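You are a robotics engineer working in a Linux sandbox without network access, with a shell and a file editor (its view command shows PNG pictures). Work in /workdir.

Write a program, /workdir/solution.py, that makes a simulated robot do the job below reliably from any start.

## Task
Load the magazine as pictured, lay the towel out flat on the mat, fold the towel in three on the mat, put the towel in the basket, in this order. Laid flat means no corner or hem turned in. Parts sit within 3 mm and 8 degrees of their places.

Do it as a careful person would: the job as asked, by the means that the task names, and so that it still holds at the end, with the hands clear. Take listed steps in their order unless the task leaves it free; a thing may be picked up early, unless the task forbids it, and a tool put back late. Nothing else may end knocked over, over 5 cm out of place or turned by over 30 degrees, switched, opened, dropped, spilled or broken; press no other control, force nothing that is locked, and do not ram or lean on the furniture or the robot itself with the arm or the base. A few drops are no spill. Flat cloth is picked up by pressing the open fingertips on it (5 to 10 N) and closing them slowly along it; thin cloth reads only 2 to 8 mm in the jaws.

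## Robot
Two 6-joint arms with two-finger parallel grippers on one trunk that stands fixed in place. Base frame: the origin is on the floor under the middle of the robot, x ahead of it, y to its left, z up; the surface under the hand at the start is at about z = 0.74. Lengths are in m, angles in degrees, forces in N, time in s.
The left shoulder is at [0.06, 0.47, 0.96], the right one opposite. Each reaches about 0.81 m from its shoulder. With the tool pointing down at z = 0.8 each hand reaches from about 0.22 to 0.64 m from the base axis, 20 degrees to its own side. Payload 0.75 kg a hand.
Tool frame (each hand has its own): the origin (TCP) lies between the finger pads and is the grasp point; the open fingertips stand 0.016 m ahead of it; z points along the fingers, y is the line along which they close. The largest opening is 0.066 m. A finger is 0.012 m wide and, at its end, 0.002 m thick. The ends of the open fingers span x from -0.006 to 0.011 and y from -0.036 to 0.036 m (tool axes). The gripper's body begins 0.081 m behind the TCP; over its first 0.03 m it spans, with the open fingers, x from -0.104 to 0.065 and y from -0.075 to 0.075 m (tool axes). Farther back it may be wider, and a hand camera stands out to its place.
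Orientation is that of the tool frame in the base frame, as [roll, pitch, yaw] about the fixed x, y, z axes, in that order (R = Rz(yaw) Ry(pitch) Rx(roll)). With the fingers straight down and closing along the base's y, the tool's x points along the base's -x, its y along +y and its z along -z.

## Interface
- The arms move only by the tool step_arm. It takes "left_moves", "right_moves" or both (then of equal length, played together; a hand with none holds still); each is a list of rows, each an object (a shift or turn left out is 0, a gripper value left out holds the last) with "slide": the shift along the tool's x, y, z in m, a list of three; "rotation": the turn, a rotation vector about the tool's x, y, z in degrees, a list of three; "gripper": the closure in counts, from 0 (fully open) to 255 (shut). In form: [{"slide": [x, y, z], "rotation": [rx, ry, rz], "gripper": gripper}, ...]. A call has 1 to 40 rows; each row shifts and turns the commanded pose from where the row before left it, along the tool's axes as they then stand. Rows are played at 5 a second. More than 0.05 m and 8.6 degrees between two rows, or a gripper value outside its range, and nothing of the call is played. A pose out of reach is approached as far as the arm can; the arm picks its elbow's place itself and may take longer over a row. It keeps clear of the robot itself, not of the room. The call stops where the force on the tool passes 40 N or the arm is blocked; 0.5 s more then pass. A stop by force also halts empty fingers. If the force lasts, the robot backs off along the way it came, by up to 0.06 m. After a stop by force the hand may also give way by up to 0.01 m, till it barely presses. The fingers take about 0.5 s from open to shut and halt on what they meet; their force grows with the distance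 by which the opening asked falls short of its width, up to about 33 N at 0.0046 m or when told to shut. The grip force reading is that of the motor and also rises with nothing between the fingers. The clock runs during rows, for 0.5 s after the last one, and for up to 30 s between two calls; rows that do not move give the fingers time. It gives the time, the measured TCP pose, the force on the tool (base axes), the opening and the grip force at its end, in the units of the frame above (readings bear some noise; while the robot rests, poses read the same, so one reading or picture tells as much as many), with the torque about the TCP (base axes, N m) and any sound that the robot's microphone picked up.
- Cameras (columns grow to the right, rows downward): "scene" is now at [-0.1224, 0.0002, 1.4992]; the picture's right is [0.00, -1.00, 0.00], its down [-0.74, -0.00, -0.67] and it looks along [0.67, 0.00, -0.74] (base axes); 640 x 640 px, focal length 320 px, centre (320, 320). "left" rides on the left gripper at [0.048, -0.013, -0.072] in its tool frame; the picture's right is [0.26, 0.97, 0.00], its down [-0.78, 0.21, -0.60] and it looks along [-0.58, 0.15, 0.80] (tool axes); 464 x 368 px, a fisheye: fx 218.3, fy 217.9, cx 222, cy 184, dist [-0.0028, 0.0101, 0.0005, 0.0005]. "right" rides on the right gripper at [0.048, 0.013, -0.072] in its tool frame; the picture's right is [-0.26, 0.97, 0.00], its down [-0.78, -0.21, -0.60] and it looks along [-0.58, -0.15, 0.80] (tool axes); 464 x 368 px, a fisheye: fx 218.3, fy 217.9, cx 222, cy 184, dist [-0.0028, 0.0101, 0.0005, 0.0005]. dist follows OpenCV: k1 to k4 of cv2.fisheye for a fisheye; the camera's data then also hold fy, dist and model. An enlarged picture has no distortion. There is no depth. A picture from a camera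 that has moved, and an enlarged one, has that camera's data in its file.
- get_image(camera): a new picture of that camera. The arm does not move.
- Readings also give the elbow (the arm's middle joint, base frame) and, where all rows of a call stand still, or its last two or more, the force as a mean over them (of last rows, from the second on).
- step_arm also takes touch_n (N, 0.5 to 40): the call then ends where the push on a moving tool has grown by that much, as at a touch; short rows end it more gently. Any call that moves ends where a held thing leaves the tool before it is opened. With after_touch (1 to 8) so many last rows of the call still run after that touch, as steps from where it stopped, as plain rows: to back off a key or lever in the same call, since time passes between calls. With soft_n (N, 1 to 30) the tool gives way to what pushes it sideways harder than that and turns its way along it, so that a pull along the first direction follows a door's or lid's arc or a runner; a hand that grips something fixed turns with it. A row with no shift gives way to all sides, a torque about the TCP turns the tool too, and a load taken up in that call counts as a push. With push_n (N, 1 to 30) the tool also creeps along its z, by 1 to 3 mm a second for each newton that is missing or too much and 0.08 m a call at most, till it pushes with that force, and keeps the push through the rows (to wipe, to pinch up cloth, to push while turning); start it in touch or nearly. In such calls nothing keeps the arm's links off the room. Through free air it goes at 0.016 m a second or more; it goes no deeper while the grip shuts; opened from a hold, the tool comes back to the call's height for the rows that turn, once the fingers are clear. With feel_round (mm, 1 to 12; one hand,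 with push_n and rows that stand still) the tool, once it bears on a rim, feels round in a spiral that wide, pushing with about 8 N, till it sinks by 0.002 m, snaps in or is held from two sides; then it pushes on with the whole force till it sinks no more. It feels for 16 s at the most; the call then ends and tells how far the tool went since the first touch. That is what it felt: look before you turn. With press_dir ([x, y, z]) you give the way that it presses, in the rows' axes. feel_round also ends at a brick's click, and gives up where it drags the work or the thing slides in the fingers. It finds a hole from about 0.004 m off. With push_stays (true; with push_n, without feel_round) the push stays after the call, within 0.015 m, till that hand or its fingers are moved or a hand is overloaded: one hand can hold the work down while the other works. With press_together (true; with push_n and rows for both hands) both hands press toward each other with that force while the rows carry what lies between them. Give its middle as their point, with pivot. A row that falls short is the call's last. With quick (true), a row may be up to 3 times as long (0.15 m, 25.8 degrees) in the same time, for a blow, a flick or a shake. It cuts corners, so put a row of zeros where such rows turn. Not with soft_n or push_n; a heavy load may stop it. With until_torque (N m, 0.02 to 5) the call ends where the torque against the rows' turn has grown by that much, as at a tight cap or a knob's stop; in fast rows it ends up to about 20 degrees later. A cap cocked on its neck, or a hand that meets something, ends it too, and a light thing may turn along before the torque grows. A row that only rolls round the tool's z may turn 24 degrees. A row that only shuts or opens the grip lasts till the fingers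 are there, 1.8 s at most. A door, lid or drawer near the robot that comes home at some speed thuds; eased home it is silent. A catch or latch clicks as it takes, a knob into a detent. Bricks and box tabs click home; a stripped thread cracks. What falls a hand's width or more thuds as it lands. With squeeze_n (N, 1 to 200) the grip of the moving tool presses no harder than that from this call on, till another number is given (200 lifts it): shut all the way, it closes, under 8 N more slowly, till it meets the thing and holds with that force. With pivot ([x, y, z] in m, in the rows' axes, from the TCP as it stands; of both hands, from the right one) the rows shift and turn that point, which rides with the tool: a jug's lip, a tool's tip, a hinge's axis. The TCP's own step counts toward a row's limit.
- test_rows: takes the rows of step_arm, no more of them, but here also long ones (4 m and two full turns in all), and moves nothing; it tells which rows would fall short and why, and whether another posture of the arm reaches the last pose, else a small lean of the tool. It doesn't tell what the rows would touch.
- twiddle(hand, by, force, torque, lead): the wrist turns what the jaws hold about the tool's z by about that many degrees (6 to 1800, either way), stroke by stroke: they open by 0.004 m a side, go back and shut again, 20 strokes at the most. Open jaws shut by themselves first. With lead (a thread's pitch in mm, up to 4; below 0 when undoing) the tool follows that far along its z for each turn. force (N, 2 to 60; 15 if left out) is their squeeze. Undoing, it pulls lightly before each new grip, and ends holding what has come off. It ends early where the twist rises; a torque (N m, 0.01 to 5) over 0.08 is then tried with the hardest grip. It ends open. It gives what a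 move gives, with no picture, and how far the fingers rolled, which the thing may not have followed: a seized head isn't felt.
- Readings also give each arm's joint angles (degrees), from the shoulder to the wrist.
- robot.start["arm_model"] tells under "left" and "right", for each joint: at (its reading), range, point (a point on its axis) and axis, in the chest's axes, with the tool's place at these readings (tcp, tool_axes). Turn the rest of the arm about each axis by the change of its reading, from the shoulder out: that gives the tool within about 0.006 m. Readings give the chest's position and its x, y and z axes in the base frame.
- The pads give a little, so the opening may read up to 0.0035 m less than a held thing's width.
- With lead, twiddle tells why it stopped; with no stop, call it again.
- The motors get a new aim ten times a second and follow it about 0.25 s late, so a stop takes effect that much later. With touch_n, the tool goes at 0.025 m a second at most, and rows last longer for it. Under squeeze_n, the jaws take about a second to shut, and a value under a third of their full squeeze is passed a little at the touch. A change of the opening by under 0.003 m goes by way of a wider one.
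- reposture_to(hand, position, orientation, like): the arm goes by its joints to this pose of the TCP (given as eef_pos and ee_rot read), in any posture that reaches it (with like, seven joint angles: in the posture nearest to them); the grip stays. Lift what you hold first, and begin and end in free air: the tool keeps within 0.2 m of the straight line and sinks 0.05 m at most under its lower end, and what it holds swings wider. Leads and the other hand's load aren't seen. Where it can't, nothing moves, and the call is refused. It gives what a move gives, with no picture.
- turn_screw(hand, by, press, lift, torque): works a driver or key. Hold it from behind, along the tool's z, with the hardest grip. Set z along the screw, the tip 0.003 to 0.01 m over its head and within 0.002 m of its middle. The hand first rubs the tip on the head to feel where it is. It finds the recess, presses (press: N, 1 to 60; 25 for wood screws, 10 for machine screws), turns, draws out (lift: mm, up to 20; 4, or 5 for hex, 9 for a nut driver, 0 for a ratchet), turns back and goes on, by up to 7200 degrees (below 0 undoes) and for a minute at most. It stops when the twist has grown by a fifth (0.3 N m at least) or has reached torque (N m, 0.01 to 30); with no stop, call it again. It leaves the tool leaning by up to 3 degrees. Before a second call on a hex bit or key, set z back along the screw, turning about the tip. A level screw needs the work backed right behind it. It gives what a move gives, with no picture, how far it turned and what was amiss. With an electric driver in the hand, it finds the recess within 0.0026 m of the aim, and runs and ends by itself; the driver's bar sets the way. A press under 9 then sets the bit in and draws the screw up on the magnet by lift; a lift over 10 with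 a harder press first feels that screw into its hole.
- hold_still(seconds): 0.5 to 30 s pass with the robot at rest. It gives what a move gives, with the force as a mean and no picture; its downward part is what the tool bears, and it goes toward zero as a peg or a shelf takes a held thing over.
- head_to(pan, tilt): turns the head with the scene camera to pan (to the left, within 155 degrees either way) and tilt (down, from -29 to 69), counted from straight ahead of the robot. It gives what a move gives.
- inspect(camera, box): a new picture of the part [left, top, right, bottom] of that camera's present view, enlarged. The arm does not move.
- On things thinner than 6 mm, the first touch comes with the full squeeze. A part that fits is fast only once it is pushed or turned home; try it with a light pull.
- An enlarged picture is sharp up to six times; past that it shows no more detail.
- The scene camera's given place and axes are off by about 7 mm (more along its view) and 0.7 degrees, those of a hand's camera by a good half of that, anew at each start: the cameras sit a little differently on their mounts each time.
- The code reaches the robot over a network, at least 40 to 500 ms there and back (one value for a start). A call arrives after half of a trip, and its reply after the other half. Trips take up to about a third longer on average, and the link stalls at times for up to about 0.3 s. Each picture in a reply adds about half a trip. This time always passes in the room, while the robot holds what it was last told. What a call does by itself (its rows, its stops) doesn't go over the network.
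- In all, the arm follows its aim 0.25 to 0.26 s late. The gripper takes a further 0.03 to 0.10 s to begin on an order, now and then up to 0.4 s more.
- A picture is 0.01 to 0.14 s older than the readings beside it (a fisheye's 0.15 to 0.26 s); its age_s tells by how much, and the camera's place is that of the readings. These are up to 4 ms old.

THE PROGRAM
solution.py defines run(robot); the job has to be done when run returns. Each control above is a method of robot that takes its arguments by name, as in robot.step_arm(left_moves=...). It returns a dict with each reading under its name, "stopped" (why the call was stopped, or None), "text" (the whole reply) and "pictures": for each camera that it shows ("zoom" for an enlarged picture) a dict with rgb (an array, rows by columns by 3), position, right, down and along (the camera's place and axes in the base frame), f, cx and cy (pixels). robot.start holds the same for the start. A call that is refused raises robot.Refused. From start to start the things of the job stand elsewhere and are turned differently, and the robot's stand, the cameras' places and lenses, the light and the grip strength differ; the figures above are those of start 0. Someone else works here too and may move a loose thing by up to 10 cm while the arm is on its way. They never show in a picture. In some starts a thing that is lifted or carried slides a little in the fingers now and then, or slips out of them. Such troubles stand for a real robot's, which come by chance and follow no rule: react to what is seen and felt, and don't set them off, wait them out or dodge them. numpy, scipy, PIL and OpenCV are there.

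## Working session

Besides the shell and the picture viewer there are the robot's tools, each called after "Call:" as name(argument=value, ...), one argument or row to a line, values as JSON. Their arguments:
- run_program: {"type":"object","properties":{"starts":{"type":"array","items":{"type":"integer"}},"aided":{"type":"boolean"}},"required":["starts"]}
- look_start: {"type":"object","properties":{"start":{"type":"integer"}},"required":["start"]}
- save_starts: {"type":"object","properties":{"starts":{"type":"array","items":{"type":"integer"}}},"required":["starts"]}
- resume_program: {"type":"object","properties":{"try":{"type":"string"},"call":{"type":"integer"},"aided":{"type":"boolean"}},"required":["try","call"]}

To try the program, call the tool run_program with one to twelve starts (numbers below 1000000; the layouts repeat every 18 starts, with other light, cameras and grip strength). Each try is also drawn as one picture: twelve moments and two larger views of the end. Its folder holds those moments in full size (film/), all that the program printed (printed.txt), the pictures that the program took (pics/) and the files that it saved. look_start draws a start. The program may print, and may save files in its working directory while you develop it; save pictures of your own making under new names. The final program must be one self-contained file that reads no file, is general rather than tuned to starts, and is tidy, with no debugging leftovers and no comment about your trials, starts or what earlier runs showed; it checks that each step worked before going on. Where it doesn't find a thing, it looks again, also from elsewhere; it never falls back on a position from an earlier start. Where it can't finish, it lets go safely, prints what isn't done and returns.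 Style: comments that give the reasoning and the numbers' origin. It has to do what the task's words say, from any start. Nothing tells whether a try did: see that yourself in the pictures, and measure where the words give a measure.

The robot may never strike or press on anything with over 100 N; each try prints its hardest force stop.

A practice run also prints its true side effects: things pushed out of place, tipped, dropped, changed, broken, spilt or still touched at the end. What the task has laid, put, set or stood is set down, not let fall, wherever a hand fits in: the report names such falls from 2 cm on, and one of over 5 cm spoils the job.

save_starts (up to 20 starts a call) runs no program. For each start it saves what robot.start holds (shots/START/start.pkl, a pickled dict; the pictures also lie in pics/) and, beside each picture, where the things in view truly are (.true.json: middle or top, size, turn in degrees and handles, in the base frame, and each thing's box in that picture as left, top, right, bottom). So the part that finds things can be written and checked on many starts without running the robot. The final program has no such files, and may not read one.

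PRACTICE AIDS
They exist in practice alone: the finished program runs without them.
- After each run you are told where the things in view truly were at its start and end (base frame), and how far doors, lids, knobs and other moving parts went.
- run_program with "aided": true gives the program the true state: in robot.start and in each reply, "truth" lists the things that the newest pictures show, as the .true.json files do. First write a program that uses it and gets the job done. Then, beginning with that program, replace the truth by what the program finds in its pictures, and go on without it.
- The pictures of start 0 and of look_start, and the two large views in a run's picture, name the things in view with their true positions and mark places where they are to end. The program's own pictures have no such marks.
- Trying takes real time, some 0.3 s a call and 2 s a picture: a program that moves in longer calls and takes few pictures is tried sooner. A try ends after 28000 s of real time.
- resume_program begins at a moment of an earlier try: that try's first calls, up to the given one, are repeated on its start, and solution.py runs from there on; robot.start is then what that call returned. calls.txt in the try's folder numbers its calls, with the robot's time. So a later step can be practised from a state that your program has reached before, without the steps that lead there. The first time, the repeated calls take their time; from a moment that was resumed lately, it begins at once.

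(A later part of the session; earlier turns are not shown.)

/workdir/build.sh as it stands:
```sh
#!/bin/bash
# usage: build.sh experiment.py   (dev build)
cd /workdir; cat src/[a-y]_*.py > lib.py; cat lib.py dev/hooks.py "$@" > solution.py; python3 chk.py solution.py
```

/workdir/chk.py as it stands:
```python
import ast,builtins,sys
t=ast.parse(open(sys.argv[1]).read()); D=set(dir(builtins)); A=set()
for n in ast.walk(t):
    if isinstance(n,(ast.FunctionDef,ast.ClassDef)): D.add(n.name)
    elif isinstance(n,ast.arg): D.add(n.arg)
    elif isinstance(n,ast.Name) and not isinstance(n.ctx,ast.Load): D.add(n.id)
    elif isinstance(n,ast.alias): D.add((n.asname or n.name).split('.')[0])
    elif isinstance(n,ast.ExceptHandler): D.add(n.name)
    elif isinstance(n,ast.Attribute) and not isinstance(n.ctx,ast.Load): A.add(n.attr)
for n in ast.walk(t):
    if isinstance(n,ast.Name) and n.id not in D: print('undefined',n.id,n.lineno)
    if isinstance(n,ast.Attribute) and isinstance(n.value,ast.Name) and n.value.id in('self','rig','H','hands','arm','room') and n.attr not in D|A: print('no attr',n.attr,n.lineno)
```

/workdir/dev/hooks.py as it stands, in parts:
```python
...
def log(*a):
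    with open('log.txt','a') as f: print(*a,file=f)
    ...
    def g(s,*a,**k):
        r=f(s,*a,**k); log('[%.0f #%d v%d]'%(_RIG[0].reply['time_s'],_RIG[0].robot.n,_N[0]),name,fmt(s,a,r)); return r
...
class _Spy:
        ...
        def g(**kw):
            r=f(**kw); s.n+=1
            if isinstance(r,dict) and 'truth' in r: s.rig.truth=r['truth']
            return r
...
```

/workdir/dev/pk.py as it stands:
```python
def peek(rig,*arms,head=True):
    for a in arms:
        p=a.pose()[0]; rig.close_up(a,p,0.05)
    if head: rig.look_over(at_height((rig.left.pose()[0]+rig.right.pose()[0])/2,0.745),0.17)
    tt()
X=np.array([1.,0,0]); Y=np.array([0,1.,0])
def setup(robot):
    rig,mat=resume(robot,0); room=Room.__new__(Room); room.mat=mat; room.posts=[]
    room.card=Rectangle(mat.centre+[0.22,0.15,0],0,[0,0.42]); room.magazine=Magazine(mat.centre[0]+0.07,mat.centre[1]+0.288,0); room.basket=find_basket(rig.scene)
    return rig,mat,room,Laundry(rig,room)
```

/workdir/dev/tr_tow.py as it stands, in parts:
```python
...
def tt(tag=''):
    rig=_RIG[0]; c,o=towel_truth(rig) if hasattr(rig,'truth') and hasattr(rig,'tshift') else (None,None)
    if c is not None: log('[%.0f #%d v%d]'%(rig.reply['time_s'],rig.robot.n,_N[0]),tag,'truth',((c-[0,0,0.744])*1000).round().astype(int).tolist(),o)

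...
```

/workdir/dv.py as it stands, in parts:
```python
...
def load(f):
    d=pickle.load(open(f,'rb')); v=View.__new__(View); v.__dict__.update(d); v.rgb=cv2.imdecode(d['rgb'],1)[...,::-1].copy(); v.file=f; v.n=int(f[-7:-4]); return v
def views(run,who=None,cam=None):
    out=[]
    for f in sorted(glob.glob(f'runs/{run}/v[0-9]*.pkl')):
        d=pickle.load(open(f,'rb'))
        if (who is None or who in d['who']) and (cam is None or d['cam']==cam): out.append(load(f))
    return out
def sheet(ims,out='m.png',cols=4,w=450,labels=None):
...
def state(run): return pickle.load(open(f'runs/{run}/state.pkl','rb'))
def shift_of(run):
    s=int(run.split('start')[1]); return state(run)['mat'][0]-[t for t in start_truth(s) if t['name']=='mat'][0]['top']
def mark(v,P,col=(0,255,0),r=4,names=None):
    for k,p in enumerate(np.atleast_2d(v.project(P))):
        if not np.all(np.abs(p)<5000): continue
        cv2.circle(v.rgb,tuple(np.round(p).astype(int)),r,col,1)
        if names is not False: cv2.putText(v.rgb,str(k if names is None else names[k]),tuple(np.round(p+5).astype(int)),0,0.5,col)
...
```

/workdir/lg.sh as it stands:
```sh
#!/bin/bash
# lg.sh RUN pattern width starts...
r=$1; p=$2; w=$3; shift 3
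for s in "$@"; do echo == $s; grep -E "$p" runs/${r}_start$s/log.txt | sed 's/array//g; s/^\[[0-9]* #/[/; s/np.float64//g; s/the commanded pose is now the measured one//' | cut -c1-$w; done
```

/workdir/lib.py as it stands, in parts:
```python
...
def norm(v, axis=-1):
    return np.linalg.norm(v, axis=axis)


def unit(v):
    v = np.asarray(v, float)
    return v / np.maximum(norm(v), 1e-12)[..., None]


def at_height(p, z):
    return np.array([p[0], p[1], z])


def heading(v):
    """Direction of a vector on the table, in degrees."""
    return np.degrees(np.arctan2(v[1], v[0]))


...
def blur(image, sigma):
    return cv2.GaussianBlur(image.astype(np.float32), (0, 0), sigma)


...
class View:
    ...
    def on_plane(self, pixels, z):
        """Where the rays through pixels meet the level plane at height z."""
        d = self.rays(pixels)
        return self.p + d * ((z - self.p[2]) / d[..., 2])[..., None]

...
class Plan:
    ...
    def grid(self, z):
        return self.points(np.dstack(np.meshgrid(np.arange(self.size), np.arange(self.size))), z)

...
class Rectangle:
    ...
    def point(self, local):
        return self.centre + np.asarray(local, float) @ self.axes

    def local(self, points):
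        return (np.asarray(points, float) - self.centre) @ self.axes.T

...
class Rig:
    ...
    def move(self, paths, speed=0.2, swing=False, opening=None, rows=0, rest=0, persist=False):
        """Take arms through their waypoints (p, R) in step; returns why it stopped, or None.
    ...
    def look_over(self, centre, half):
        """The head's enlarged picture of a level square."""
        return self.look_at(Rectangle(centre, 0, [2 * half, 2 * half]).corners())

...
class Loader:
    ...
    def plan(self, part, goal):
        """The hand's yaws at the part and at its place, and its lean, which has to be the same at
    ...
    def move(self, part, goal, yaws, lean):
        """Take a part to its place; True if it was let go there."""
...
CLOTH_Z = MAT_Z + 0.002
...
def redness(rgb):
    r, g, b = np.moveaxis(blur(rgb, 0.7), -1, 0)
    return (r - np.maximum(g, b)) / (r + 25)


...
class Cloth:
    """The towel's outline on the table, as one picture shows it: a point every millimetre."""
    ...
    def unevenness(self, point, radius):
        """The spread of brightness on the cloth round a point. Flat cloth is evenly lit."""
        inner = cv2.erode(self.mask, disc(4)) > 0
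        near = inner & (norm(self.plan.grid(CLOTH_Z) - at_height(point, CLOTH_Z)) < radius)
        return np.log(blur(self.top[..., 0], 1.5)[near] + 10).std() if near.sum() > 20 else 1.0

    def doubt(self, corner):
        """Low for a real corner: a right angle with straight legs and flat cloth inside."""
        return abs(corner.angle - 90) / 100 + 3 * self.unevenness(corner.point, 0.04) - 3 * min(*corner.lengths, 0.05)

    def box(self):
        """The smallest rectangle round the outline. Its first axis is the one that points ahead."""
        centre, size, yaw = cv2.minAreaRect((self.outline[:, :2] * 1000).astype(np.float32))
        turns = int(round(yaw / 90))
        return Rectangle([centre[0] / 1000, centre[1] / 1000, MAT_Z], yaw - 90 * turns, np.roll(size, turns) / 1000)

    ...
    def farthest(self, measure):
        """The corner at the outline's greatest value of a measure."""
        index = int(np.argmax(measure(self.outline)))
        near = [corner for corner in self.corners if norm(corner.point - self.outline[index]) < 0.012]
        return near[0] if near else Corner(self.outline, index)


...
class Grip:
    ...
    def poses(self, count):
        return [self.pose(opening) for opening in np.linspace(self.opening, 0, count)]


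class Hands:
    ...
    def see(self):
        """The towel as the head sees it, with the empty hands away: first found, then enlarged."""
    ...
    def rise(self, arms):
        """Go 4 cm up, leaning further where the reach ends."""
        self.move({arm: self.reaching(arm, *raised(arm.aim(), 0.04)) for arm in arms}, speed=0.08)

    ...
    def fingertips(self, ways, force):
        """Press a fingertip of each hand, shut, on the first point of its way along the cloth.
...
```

View /workdir/m.png

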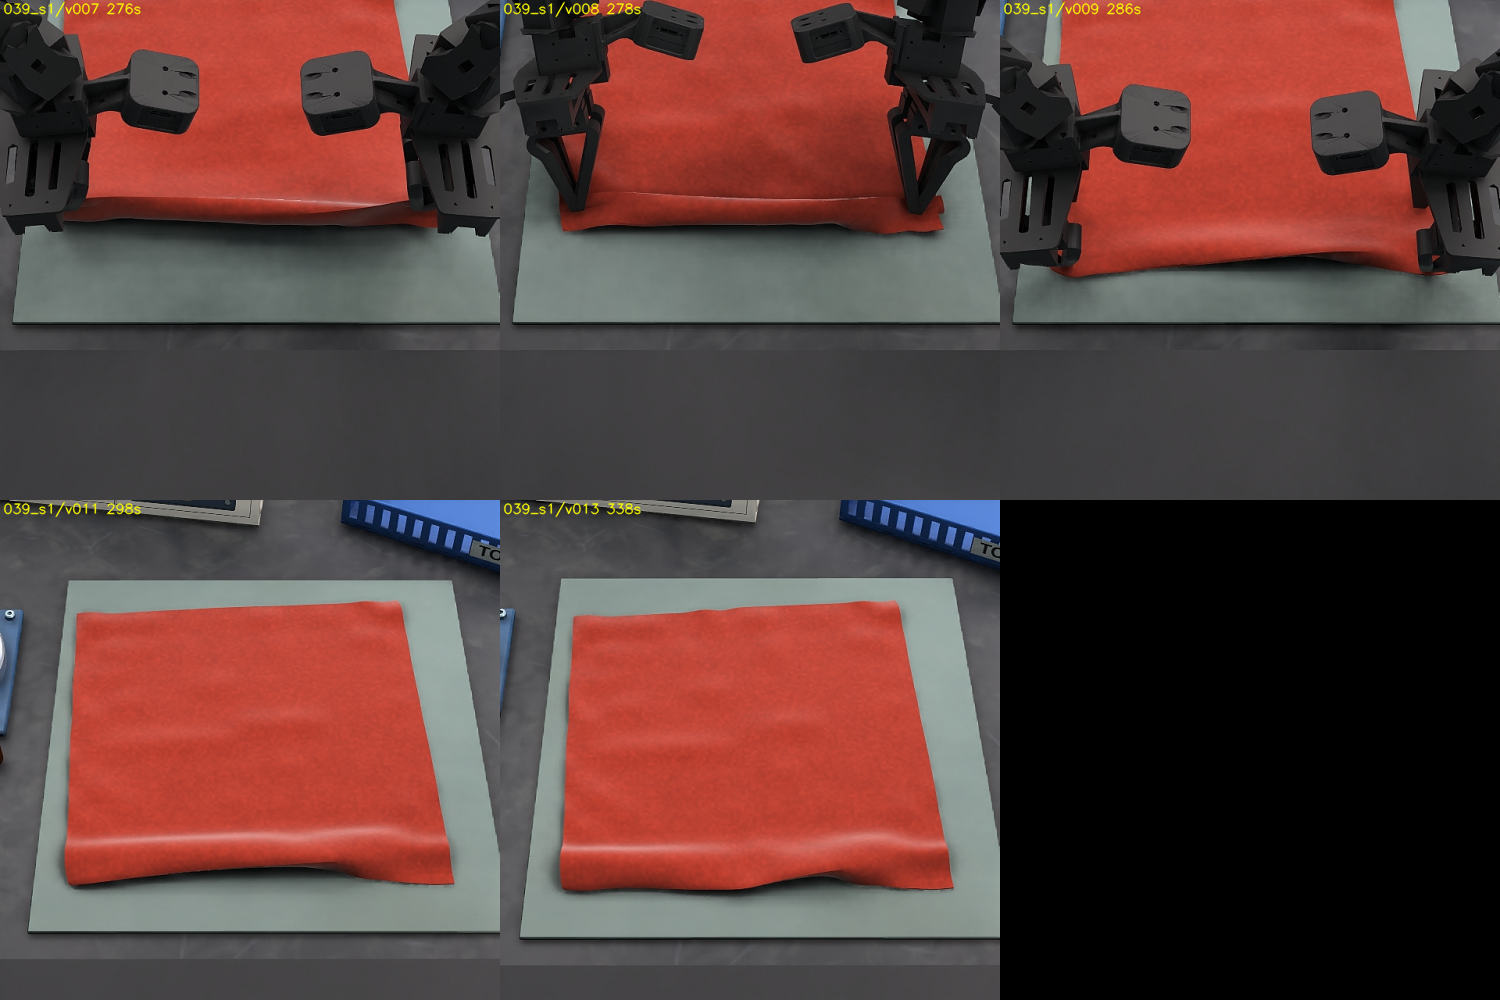

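```bash
cd /workdir && cat > dev/e26.py <<'E'
def main(robot):
    rig,mat,room,H=setup(robot)
    cl=H.see(); b=cl.box(); out=b.local(cl.outline); ways={}
    for arm in H.arms:
        v=arm.side*(b.size[1]/2-0.035); far=out[np.abs(out[:,1]-v)<0.003,0].max()
        ways[arm]=(b.point([far-0.02,v]),b.point([far+0.05,v+arm.side*0.006]))
    stage=H.fingertips(ways,3)
    for sh in (0.33,0.66,1):
        H.move(stage(sh),speed=0.03,rest=1); rig.look_over(b.point([0.13,0]),0.17); tt('wipe')
    H.rise(ways); H.see()
E
./build.sh dev/st.py dev/tr_tow.py dev/pk.py dev/e26.py
```

```text
(no output)
```

Call:
resume_program(
  try="035_start1",
  call=126,
  aided=true,
)

```text
start 1: the program ran to its end; ended at 265 s after 29 calls; force stops 0; side effects: none; picture: runs/040_start1/film.png
truly, at the start (base frame, m): plain weld tip middle [0.4, 0.258, 0.751], turned 65.0 degrees; plain weld tip middle [0.288, 0.26, 0.751], turned 141.0 degrees; plain weld tip middle [0.398, 0.2, 0.751], turned -165.0 degrees; plain weld tip middle [0.334, 0.504, 0.751], turned -12.0 degrees; plain weld tip middle [0.36, 0.211, 0.751], turned 131.0 degrees; coated weld tip middle [0.41, 0.502, 0.751], turned 39.0 degrees; coated weld tip middle [0.351, 0.316, 0.751], turned 142.0 degrees; coated weld tip middle [0.31, 0.56, 0.751], turned -12.0 degrees; coated weld tip middle [0.367, 0.451, 0.751], turned 69.0 degrees; coated weld tip middle [0.277, 0.199, 0.751], turned 178.0 degrees; magazine cover middle [0.528, 0.396, 0.75], turned -57.0 degrees; towel middle [0.36, -0.33, 0.757], its own corners [[0.392, -0.277, 0.755], [0.42, -0.413, 0.741], [0.398, -0.365, 0.764], [0.282, -0.239, 0.741]], 28% lying open; mat top [0.42, -0.025, 0.744], turned -90.0 degrees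; basket top [0.679, -0.298, 0.744], turned -115.0 degrees
truly, at the end (base frame, m): plain weld tip middle [0.4, 0.258, 0.751], turned 65.0 degrees; plain weld tip middle [0.288, 0.26, 0.751], turned 141.0 degrees; plain weld tip middle [0.398, 0.2, 0.751], turned -165.0 degrees; plain weld tip middle [0.334, 0.504, 0.751], turned -12.0 degrees; plain weld tip middle [0.36, 0.211, 0.751], turned 131.0 degrees; coated weld tip middle [0.41, 0.502, 0.751], turned 39.0 degrees; coated weld tip middle [0.351, 0.316, 0.751], turned 142.0 degrees; coated weld tip middle [0.31, 0.56, 0.751], turned -12.0 degrees; coated weld tip middle [0.367, 0.451, 0.751], turned 69.0 degrees; coated weld tip middle [0.277, 0.199, 0.751], turned 178.0 degrees; magazine cover middle [0.528, 0.396, 0.75], turned -57.0 degrees; towel middle [0.477, 0.014, 0.745], its own corners [[0.626, 0.153, 0.741], [0.332, 0.164, 0.744], [0.331, -0.129, 0.745], [0.627, -0.13, 0.745]], 99% lying open; mat top [0.42, -0.025, 0.744], turned -90.0 degrees; basket top [0.679, -0.298, 0.744], turned -115.0 degrees
wall 55
```

```bash
cd /workdir; ./lg.sh 040 "wipe|see|press|tug" 250 1; python3 - <<'E'
from dv import *
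V=[v for v in views('040_start1') if 'look' not in v.who]
sheet(V,cols=3,w=500)
E
```

```text
== 1
[5 v3] see area 0.90 box [443.9  10. ] [274.6 298.5] -3 [([270., 294., 271., 291.]), ([280., 284.])](301,-125) 90° 295/273 d-0.10 | (317,165) 89° 274/295 d-0.10 | (586,148) 88° 4/248 d0.95 | (572,-144) 80° 275/69 d0.62
[13 v3] press [('l', (-1.5), (2.2), (8.0)), ('r', (-3.2), (4.8), (8.8))]
[15 v4] wipe truth [[567, 141, 20], [327, 162, -2], [313, -130, 1], [554, -138, 15]] 0.91
[17 v5] wipe truth [[576, 136, 31], [329, 153, 0], [329, -141, 1], [571, -133, 15]] 0.92
[19 v6] wipe truth [[600, 138, 30], [330, 152, 0], [329, -141, 1], [576, -132, 29]] 0.95
[26 v8] see area 0.98 box [477.6   4.2] [304.6 296. ] -1 [([292., 283., 295., 292.]), ([286., 295.])](328,-140) 90° 295/296 d-0.10 | (328,152) 88° 266/294 d-0.10 | (621,138) 90° 60/108 d-0.08 | (625,-73) 168° 32/38 d0.85 | (623,-143) 94° 298/43 d0.05
```

View /workdir/m.png

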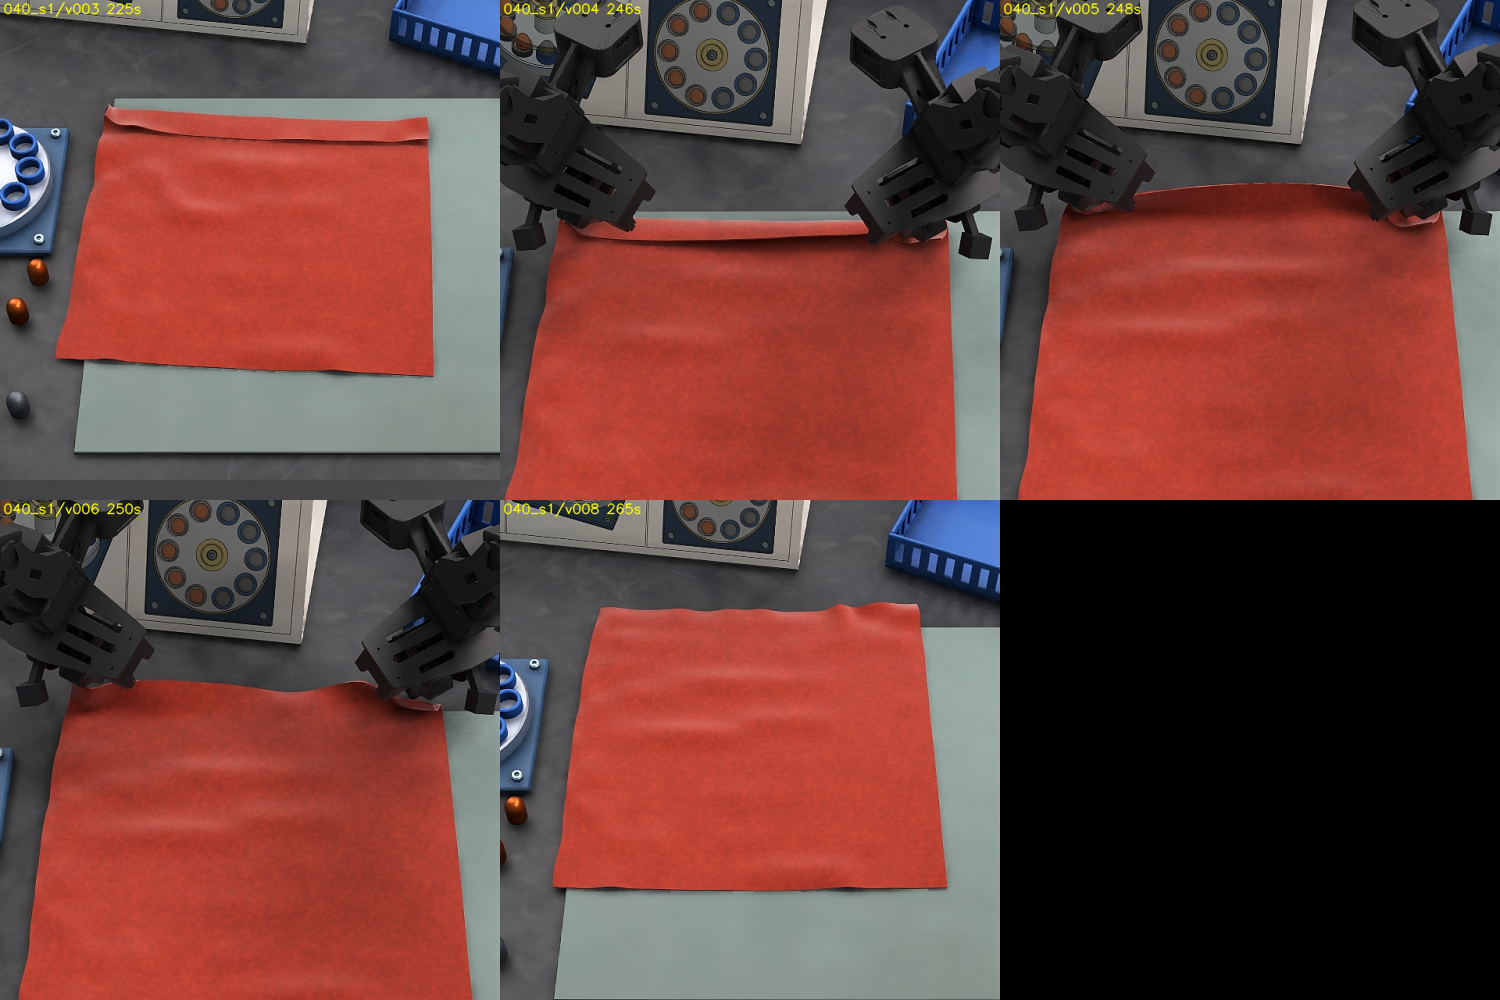

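```bash
cd /workdir && ./lg.sh 035 "see|pinch|TROUBLE" 330 4 | head -18;  ./lg.sh 035 "see|pinch|TROUBLE" 330 11 | head -5; python3 - <<'E'
from dv import *
ims=[]
for s,a,b in ((4,25,40),(11,25,29),(5,25,34)):
    V=[v for v in views('035_start%d'%s) if a<=v.n<=b and 'look' not in v.who]
    for v in V:
        t=[t for t in (v.truth or []) if t['name']=='towel']
        if t: mark(v,np.array(t[0]['own_corners'])+shift_of('035_start%d'%s),r=5)
    ims+=V
sheet(ims,cols=6,w=310)
E
```

```text
== 4
[51 v25] see area 0.32 box [ 419.6 -308. ] [215.5 170.6] -9 (331,-233) 147° 16/4 d1.14 | (341,-219) 93° 59/14 d0.52 | (472,-231) 138° 39/69 d1.34 | (523,-284) 150° 4/72 d0.99 | (529,-305) 106° 50/35 d0.37 | (500,-325) 34° 26/36 d0.84 | (510,-326) 167° 36/53 d0.88 | (513,-398) 56° 82/60 d0.45
[62 v26] pinch right at [ 503.1 -271.3] close 103 lean 4 open 48 -> 2.7 slope -2.5
[67 v28] see area 0.34 box [ 464.6 -208.3] [112.7 306.1] -18 (369,-337) 87° 53/62 d0.01 | (455,-67) 112° 40/135 d0.44 | (514,-63) 114° 4/32 d0.83 | (552,-97) 97° 130/40 d0.24 | (469,-343) 117° 4/62 d0.72
[83 v29] pinch right at [479.8 -67.4] close -173 lean 4 open 48 -> 3.5 slope 0.3
[88 v31] see area 0.28 box [ 430.5 -197.3] [ 98.2 303.5] -0 (389,-338) 97° 138/57 d0.19 | (406,-109) 141° 4/114 d1.63 | (394,-66) 133° 4/56 d1.64 | (409,-49) 136° 72/29 d1.31 | (479,-49) 90° 132/69 d0.01 | (478,-343) 60° 41/29 d0.52
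[106 v32] pinch right at [420.2 -64.5] close -137 lean 4 open 48 -> 4.3 slope 3.0
[111 v34] see area 0.35 box [ 470.4 -204.7] [147.5 291.9] 8 (476,-350) 94° 14/38 d0.47 | (460,-348) 169° 4/4 d1.27 | (415,-321) 64° 4/47 d1.52 | (381,-73) 93° 51/52 d0.47 | (528,-95) 97° 111/65 d0.44 | (546,-294) 90° 85/72 d0.08
TROUBLE Trouble('no corner of the towel was found') ['open_out', 'hold_true_corner']
[120 v36] see area 0.38 box [ 465.1 -222.7] [160.6 311.4] 3 (391,-352) 72° 38/54 d1.15 | (381,-79) 95° 51/51 d0.55 | (522,-97) 102° 73/63 d0.39 | (548,-290) 89° 90/71 d-0.05 | (467,-378) 69° 45/38 d0.20
[131 v37] pinch right at [ 521.9 -268.5] close 126 lean 4 open 48 -> 2.3 slope -0.0
[136 v39] see area 0.44 box [ 481.2 -156.6] [193.1 358.6] 19 (351,-77) 92° 87/64 d0.07 | (494,38) 102° 35/125 d0.19 | (520,21) 112° 118/34 d0.33 | (535,-106) 113° 60/35 d0.40 | (475,-342) 152° 12/121 d1.56 | (460,-353) 85° 36/4 d0.92
TROUBLE Trouble("the towel's corner is not where it was") ['open_out', 'take']
[147 v42] see area 0.44 box [ 452.1 -161.5] [180.6 385.9] 7 (438,-354) 94° 50/34 d0.31 | (351,-77) 92° 81/65 d0.08 | (493,37) 103° 36/128 d0.18 | (521,20) 112° 118/35 d0.31 | (536,-107) 113° 40/35 d0.42 | (469,-353) 99° 35/4 d0.40
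[158 v43] pinch right at [ 373.2 -100.5] close -62 lean 4 open 48 -> 8.2 slope -0.0
[163 v45] see area 0.46 box [ 444.2 -218.9] [229.  243.4] -29 (410,-322) 119° 4/38 d0.63 | (359,-238) 110° 155/59 d0.25 | (387,-86) 112° 37/155 d0.28 | (601,-170) 88° 162/149 d0.00 | (520,-308) 127° 29/163 d0.96 | (470,-349) 135° 4/4 d1.59 | (468,-367) 48° 33/17 d1.68
[178 v46] pinch right at [ 391.5 -109.9] close -164 lean 4 open 48 -> 2.3 slope -1.4
[183 v48] see area 0.53 box [ 473.9 -157.1] [184.4 357. ] 20 (463,-350) 78° 40/4 d0.66 | (349,-75) 118° 80/190 d0.55 | (452,24) 87° 142/129 d-0.03 | (477,-345) 115° 16/135 d0.79
== 11
[51 v25] see area 0.38 box [ 373.4 -384.7] [197.6 234.5] 20 (395,-500) 88° 47/52 d0.17 | (366,-477) 149° 46/12 d1.13 | (319,-493) 99° 93/56 d0.39 | (300,-286) 120° 87/51 d0.54 | (389,-284) 54° 27/4 d0.74 | (377,-304) 120° 18/28 d0.62 | (453,-365) 35° 13/82 d1.62 | (442,-352) 173° 4/94 d2.16 | (474,-455) 163° 50/4 d1.14 | (470,-4
[62 v26] pinch right at [ 423.1 -477.4] close 27 lean 4 open 48 -> 2.6 slope 0.0
[67 v28] see area 0.48 box [ 394.3 -154.1] [188.1 363.8] 18 (360,-348) 55° 34/28 d0.97 | (267,-69) 121° 77/67 d0.91 | (332,17) 122° 29/99 d0.30 | (354,17) 130° 168/29 d0.38 | (473,-94) 114° 167/169 d0.35 | (392,-336) 173° 4/127 d1.52 | (383,-349) 144° 28/4 d1.23
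TROUBLE Trouble("the towel's corner is not where it was") ['open_out', 'take']
```

View /workdir/m.png

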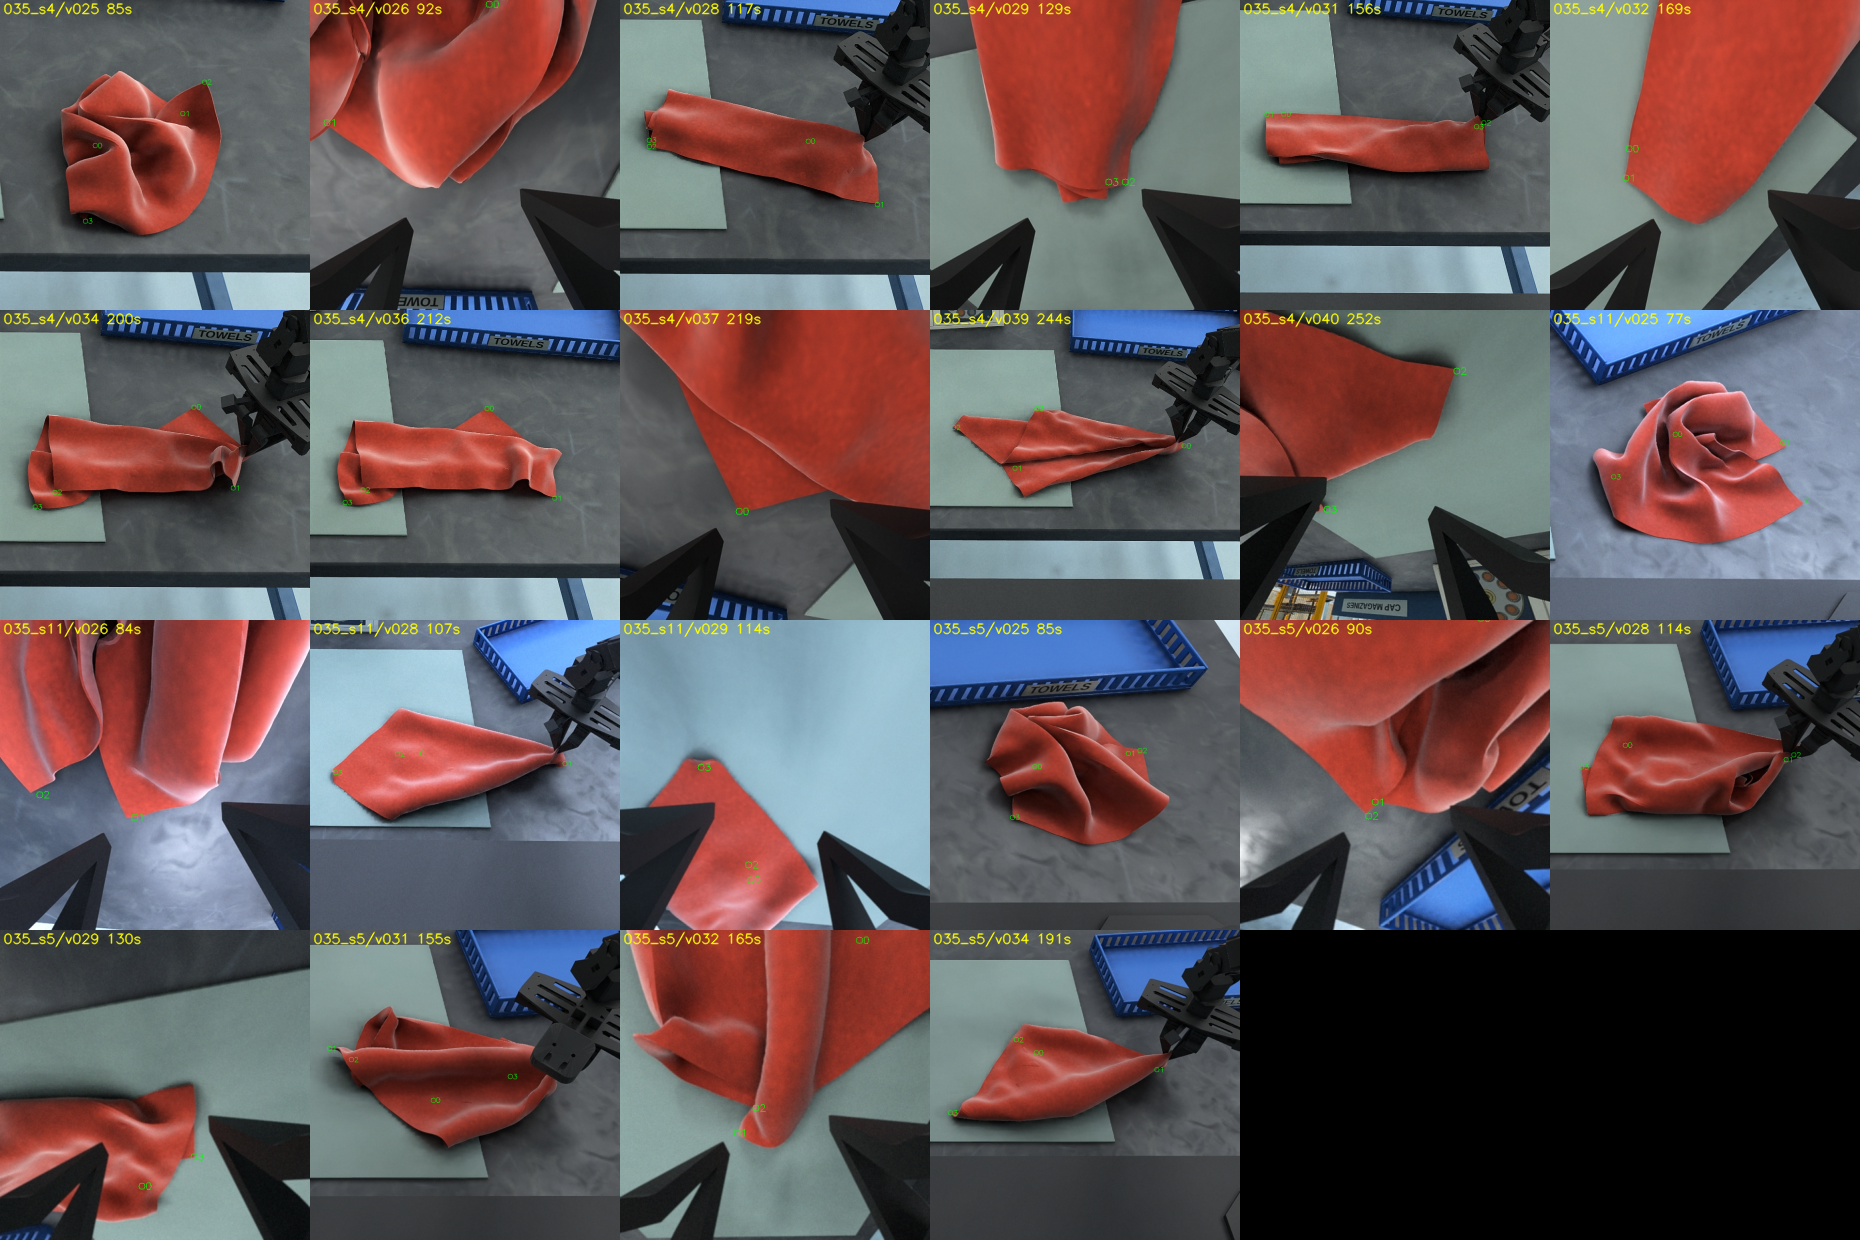

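```bash
cd /workdir && cat > t24.py <<'E'
from dv import *
import os
rows=[]
for d in sorted(glob.glob('runs/0[23]*_start*')):
    run=d[5:]
    if not os.path.exists(d+'/state.pkl'): continue
    sh=shift_of(run); mat=state(run)['mat'][0]
    for f in sorted(glob.glob(d+'/v[0-9]*.pkl')):
        w=pickle.load(open(f,'rb'))
        if not('see' in w['who'] and 'look_over' in w['who'] and w['cam']=='scene' and w['truth']): continue
        t=[t for t in w['truth'] if t['name']=='towel']
        if not t or t[0]['lies_open']>0.6: continue
        T=np.array(t[0]['own_corners'])+sh
        if T[:,2].min()<0.7: continue
        v=load(f)
        try:
            c0=v.on_plane(np.array([v.rgb.shape[1]/2,v.rgb.shape[0]/2]),CLOTH_Z); r=Cloth(v,c0,0.3,0.003); lo,hi=r.outline.min(0),r.outline.max(0)
            cl=Cloth(v,(lo+hi)/2,(hi-lo).max()/2+0.05)
        except Trouble: continue
        rows.append((run,v.n,T,cl,v.poses['right'][0],v.p))
pickle.dump(rows,open('corn.pkl','wb')); print(len(rows))
E
time python3 t24.py
```

```text
211
real	0m18.856s
user	0m12.421s
sys	0m3.072s
```

```bash
cd /workdir && cat > t25.py <<'E'
from dv import *
rows=pickle.load(open('corn.pkl','rb')); D=[]; seen=set()
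for gi,(run,n,T,cl,hand,eye) in enumerate(rows):
    key=tuple((T[:,:2]-T[0,:2]).round(2).ravel())
    if key in seen: continue
    seen.add(key)
    top=blur(cl.top,0.7); L=np.log(top.sum(2)+30).astype(np.float32); red=redness(cl.top).astype(np.float32); body=np.median(red[cl.mask>0])
    signed=(ndimage.distance_transform_edt(cl.mask)-ndimage.distance_transform_edt(1-cl.mask)); G=cl.plan.grid(CLOTH_Z)
    for c in cl.corners:
        if norm((c.point-hand)[:2])<0.05 and hand[2]<0.8: continue
        d=np.sort(norm((T-c.point)[:,:2])); good=d[0]<0.012 and d[1]>0.03
        r=norm(G-c.point); near=r<0.035
        band=lambda a,b,im,f=np.mean: f(im[near&(signed>a)&(signed<=b)]) if (near&(signed>a)&(signed<=b)).sum()>3 else 0
        R=np.log(top[...,0]+10)
        shadow=band(-22,-14,L)-band(-7,-2,L,lambda x:np.percentile(x,20))
        sheen=body-band(2,30,red,lambda x:np.percentile(x,3))
        rng=band(3,40,R,lambda x:np.percentile(x,98)-np.percentile(x,2))
        gr=norm(np.dstack(np.gradient(blur(R,0.8)))); edge=band(3.5,40,gr,lambda x:np.percentile(x,97))
        i=np.argmin(norm(cl.outline-c.point)); o=np.roll(cl.outline,-i,0); sharp=np.degrees(np.arccos(np.clip(unit(o[6]-o[0])@unit(o[-6]-o[0]),-1,1)))-c.angle
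        D.append((gi,good,n<=25,cl.doubt(c),abs(c.angle-90)/100,cl.unevenness(c.point,0.04),min(*c.lengths,0.05),shadow,sheen,rng,edge,abs(sharp)/100,min(max(c.lengths),0.08),c.inward@unit(at_height(eye-c.point,0)),cl.unevenness(c.point,0.025),max(c.angle-90,0)/100))
D=np.array(D,float); pickle.dump(D,open('cornD.pkl','wb')); print(D.shape,D[:,1].sum())
E
python3 t25.py; cat > t26.py <<'E'
import pickle,numpy as np,itertools
from scipy.optimize import minimize
np.set_printoptions(precision=2,suppress=True,linewidth=170)
D=pickle.load(open('cornD.pkl','rb')); g,y,first=D[:,0],D[:,1],D[:,2]; names='doubt angle uneven minlen shadow sheen range edge sharp maxlen facing un25 obtuse'.split(); X=D[:,3:]
def ev(s):
    ok=[(y[g==k][np.argmin(s[g==k])],first[g==k][0]) for k in np.unique(g) if y[g==k].any()]; ok=np.array(ok); return '%d/%d first %d/%d'%(ok[:,0].sum(),len(ok),ok[ok[:,1]>0,0].sum(),ok[:,1].sum())
print('views',len(np.unique(g)),'first',len(np.unique(g[first>0])),'doubt',ev(X[:,0]))
def fit(idx):
    A=np.c_[X[:,idx],np.ones(len(X))]; f=lambda w:np.logaddexp(0,(2*y-1)*(A@w)).sum()+0.002*(w**2).sum()
    r=minimize(f,np.zeros(A.shape[1])); return r.fun,r.x,A@r.x
cur=[]
for _ in range(6):
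    b=min((fit(cur+[i])[0],i) for i in range(1,len(names)) if i not in cur); cur.append(b[1]); f,w,s=fit(cur); print([names[i] for i in cur],round(f),w,ev(s))
print(fit([0])[:2])
E
python3 t26.py
```

```text
(741, 16) 228.0
views 176 first 11 doubt 105/148 first 7/10
['obtuse'] 399 [ 4.61 -0.04] 112/148 first 7/10
['obtuse', 'un25'] 371 [ 4.21  6.8  -0.85] 115/148 first 7/10
['obtuse', 'un25', 'facing'] 354 [ 4.45  6.66  0.73 -0.83] 117/148 first 5/10
['obtuse', 'un25', 'facing', 'minlen'] 342 [ 5.26  8.33  0.83 30.74 -2.22] 118/148 first 5/10
['obtuse', 'un25', 'facing', 'minlen', 'angle'] 332 [ 3.13  8.25  0.87 39.72  3.34 -2.89] 121/148 first 6/10
['obtuse', 'un25', 'facing', 'minlen', 'angle', 'range'] 329 [ 3.34  4.25  0.89 41.49  3.22  1.09 -3.16] 121/148 first 6/10
(np.float64(404.18580108868355), array([ 1.93, -0.45]))
```

```bash
cd /workdir && cat > t27.py <<'E'
from dv import *
rows=pickle.load(open('corn.pkl','rb')); out=[]
for run,n,T,cl,hand,eye in rows:
    if hand[2]>0.8 or cl.share>0.52: continue
    tip=cl.farthest(lambda o:norm(o-hand)); L=norm(tip.point-hand)
    if abs(heading(tip.point-hand)-100)>25 or hand[1]>-0.25: continue
    def q(c): d=np.sort(norm((T-c.point)[:,:2])); return '%d/%d'%(d[0]*1e3,d[1]*1e3)
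    cs=[c for c in cl.corners if norm((c.point-hand)[:2])>0.05]; b=min(cs,key=cl.doubt) if cs else tip
    held=np.sort(norm((T-hand)[:,:2]))
    out.append((L,'%s v%d L%.0f held %d/%d tip %s a%d d%.2f best %s d%.2f'%(run.replace('start',''),n,L*1e3,held[0]*1e3,held[1]*1e3,q(tip),tip.angle,cl.doubt(tip),q(b),cl.doubt(b))))
for L,o in sorted(out):
    if L<0.35: print(o)
print(sum(L>=0.35 for L,o in out),[o for L,o in out if L>=0.35 and (int(o.split('held ')[1].split('/')[0])>45 or int(o.split('tip ')[1].split('/')[0])>20)])
E
python3 t27.py
```

```text
034_12 v78 L213 held 58/119 tip 53/68 a63 d1.39 best 28/103 d0.68
034_12 v36 L213 held 148/159 tip 0/119 a81 d0.24 best 0/119 d0.24
034_2 v112 L246 held 75/97 tip 6/17 a108 d1.40 best 100/110 d0.70
035_5 v31 L258 held 44/150 tip 14/22 a65 d0.69 best 14/22 d0.69
035_4 v45 L266 held 25/111 tip 15/143 a141 d0.64 best 69/163 d0.00
035_4 v34 L280 held 47/101 tip 25/30 a161 d1.43 best 2/135 d0.08
034_2 v80 L280 held 114/116 tip 0/17 a89 d0.74 best 123/129 d0.16
035_4 v28 L281 held 68/85 tip 47/60 a111 d0.79 best 2/117 d0.01
034_2 v42 L283 held 85/103 tip 17/135 a46 d0.77 best 10/130 d0.47
035_5 v28 L286 held 2/14 tip 72/125 a83 d0.58 best 47/100 d0.46
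034_2 v37 L289 held 70/142 tip 39/68 a149 d0.65 best 85/111 d0.35
034_2 v31 L289 held 52/184 tip 1/93 a75 d0.58 best 95/108 d0.53
034_1 v103 L289 held 2/75 tip 11/50 a129 d0.86 best 2/79 d0.67
034_2 v63 L294 held 57/93 tip 1/104 a90 d-0.06 best 1/104 d-0.06
035_4 v31 L294 held 5/6 tip 69/74 a137 d1.32 best 1/22 d0.01
034_5 v35 L296 held 6/177 tip 1/126 a84 d0.10 best 1/126 d0.10
034_1 v90 L297 held 27/132 tip 0/133 a88 d0.35 best 0/133 d0.35
034_12 v82 L298 held 53/159 tip 7/95 a62 d1.06 best 67/80 d0.39
035_11 v75 L298 held 34/150 tip 4/67 a90 d0.69 best 53/116 d0.36
035_11 v34 L301 held 116/116 tip 25/64 a148 d0.78 best 56/93 d0.06
035_11 v37 L303 held 94/122 tip 6/33 a93 d0.20 best 6/33 d0.20
034_11 v103 L308 held 13/161 tip 3/61 a96 d0.89 best 53/95 d0.40
034_5 v32 L308 held 39/197 tip 28/59 a125 d0.76 best 87/145 d0.35
034_2 v34 L309 held 13/243 tip 58/69 a97 d0.36 best 59/76 d0.23
034_1 v99 L315 held 24/202 tip 20/37 a85 d0.91 best 85/125 d0.82
034_4 v28 L318 held 33/175 tip 7/60 a99 d0.01 best 7/60 d0.01
034_12 v68 L321 held 29/144 tip 2/81 a88 d-0.03 best 2/81 d-0.03
035_1 v65 L325 held 28/248 tip 1/69 a88 d-0.07 best 1/69 d-0.07
034_4 v82 L328 held 11/226 tip 17/79 a16 d1.47 best 46/75 d0.70
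034_12 v72 L330 held 34/225 tip 8/67 a115 d0.46 best 112/118 d0.25
035_2 v65 L331 held 33/198 tip 3/131 a95 d0.12 best 3/131 d0.12
034_1 v75 L331 held 7/151 tip 5/120 a51 d0.66 best 56/117 d0.39
034_1 v42 L334 held 3/224 tip 21/59 a111 d0.30 best 21/59 d0.30
032_11 v28 L336 held 9/218 tip 11/148 a136 d0.56 best 12/162 d0.44
035_2 v69 L339 held 34/160 tip 10/239 a88 d0.23 best 3/44 d0.08
034_1 v61 L339 held 13/250 tip 2/85 a93 d0.60 best 24/37 d0.56
035_2 v79 L344 held 20/224 tip 3/266 a109 d0.46 best 1/32 d0.07
034_5 v103 L345 held 8/224 tip 4/215 a62 d0.76 best 4/215 d0.76
035_4 v72 L345 held 16/202 tip 0/120 a89 d0.17 best 0/120 d0.17
034_11 v28 L346 held 10/209 tip 9/164 a108 d0.54 best 9/164 d0.54
034_1 v30 L346 held 5/234 tip 1/123 a82 d0.02 best 1/123 d0.02
034_4 v76 L347 held 11/172 tip 8/183 a122 d0.64 best 16/112 d0.12
034_11 v39 L348 held 32/151 tip 4/186 a100 d0.03 best 4/186 d0.03
034_11 v52 L348 held 15/240 tip 1/110 a84 d0.25 best 0/117 d0.14
032_11 v56 L348 held 15/234 tip 4/114 a81 d0.17 best 4/114 d0.17
035_5 v34 L349 held 15/196 tip 2/175 a45 d1.21 best 37/58 d0.43
034_4 v57 L349 held 12/230 tip 7/120 a78 d0.98 best 129/138 d0.97
035_2 v32 L350 held 5/237 tip 14/213 a90 d0.11 best 3/65 d-0.01
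29 ['034_12 v28 L361 held 10/218 tip 26/138 a87 d0.29 best 1/68 d0.18']
```

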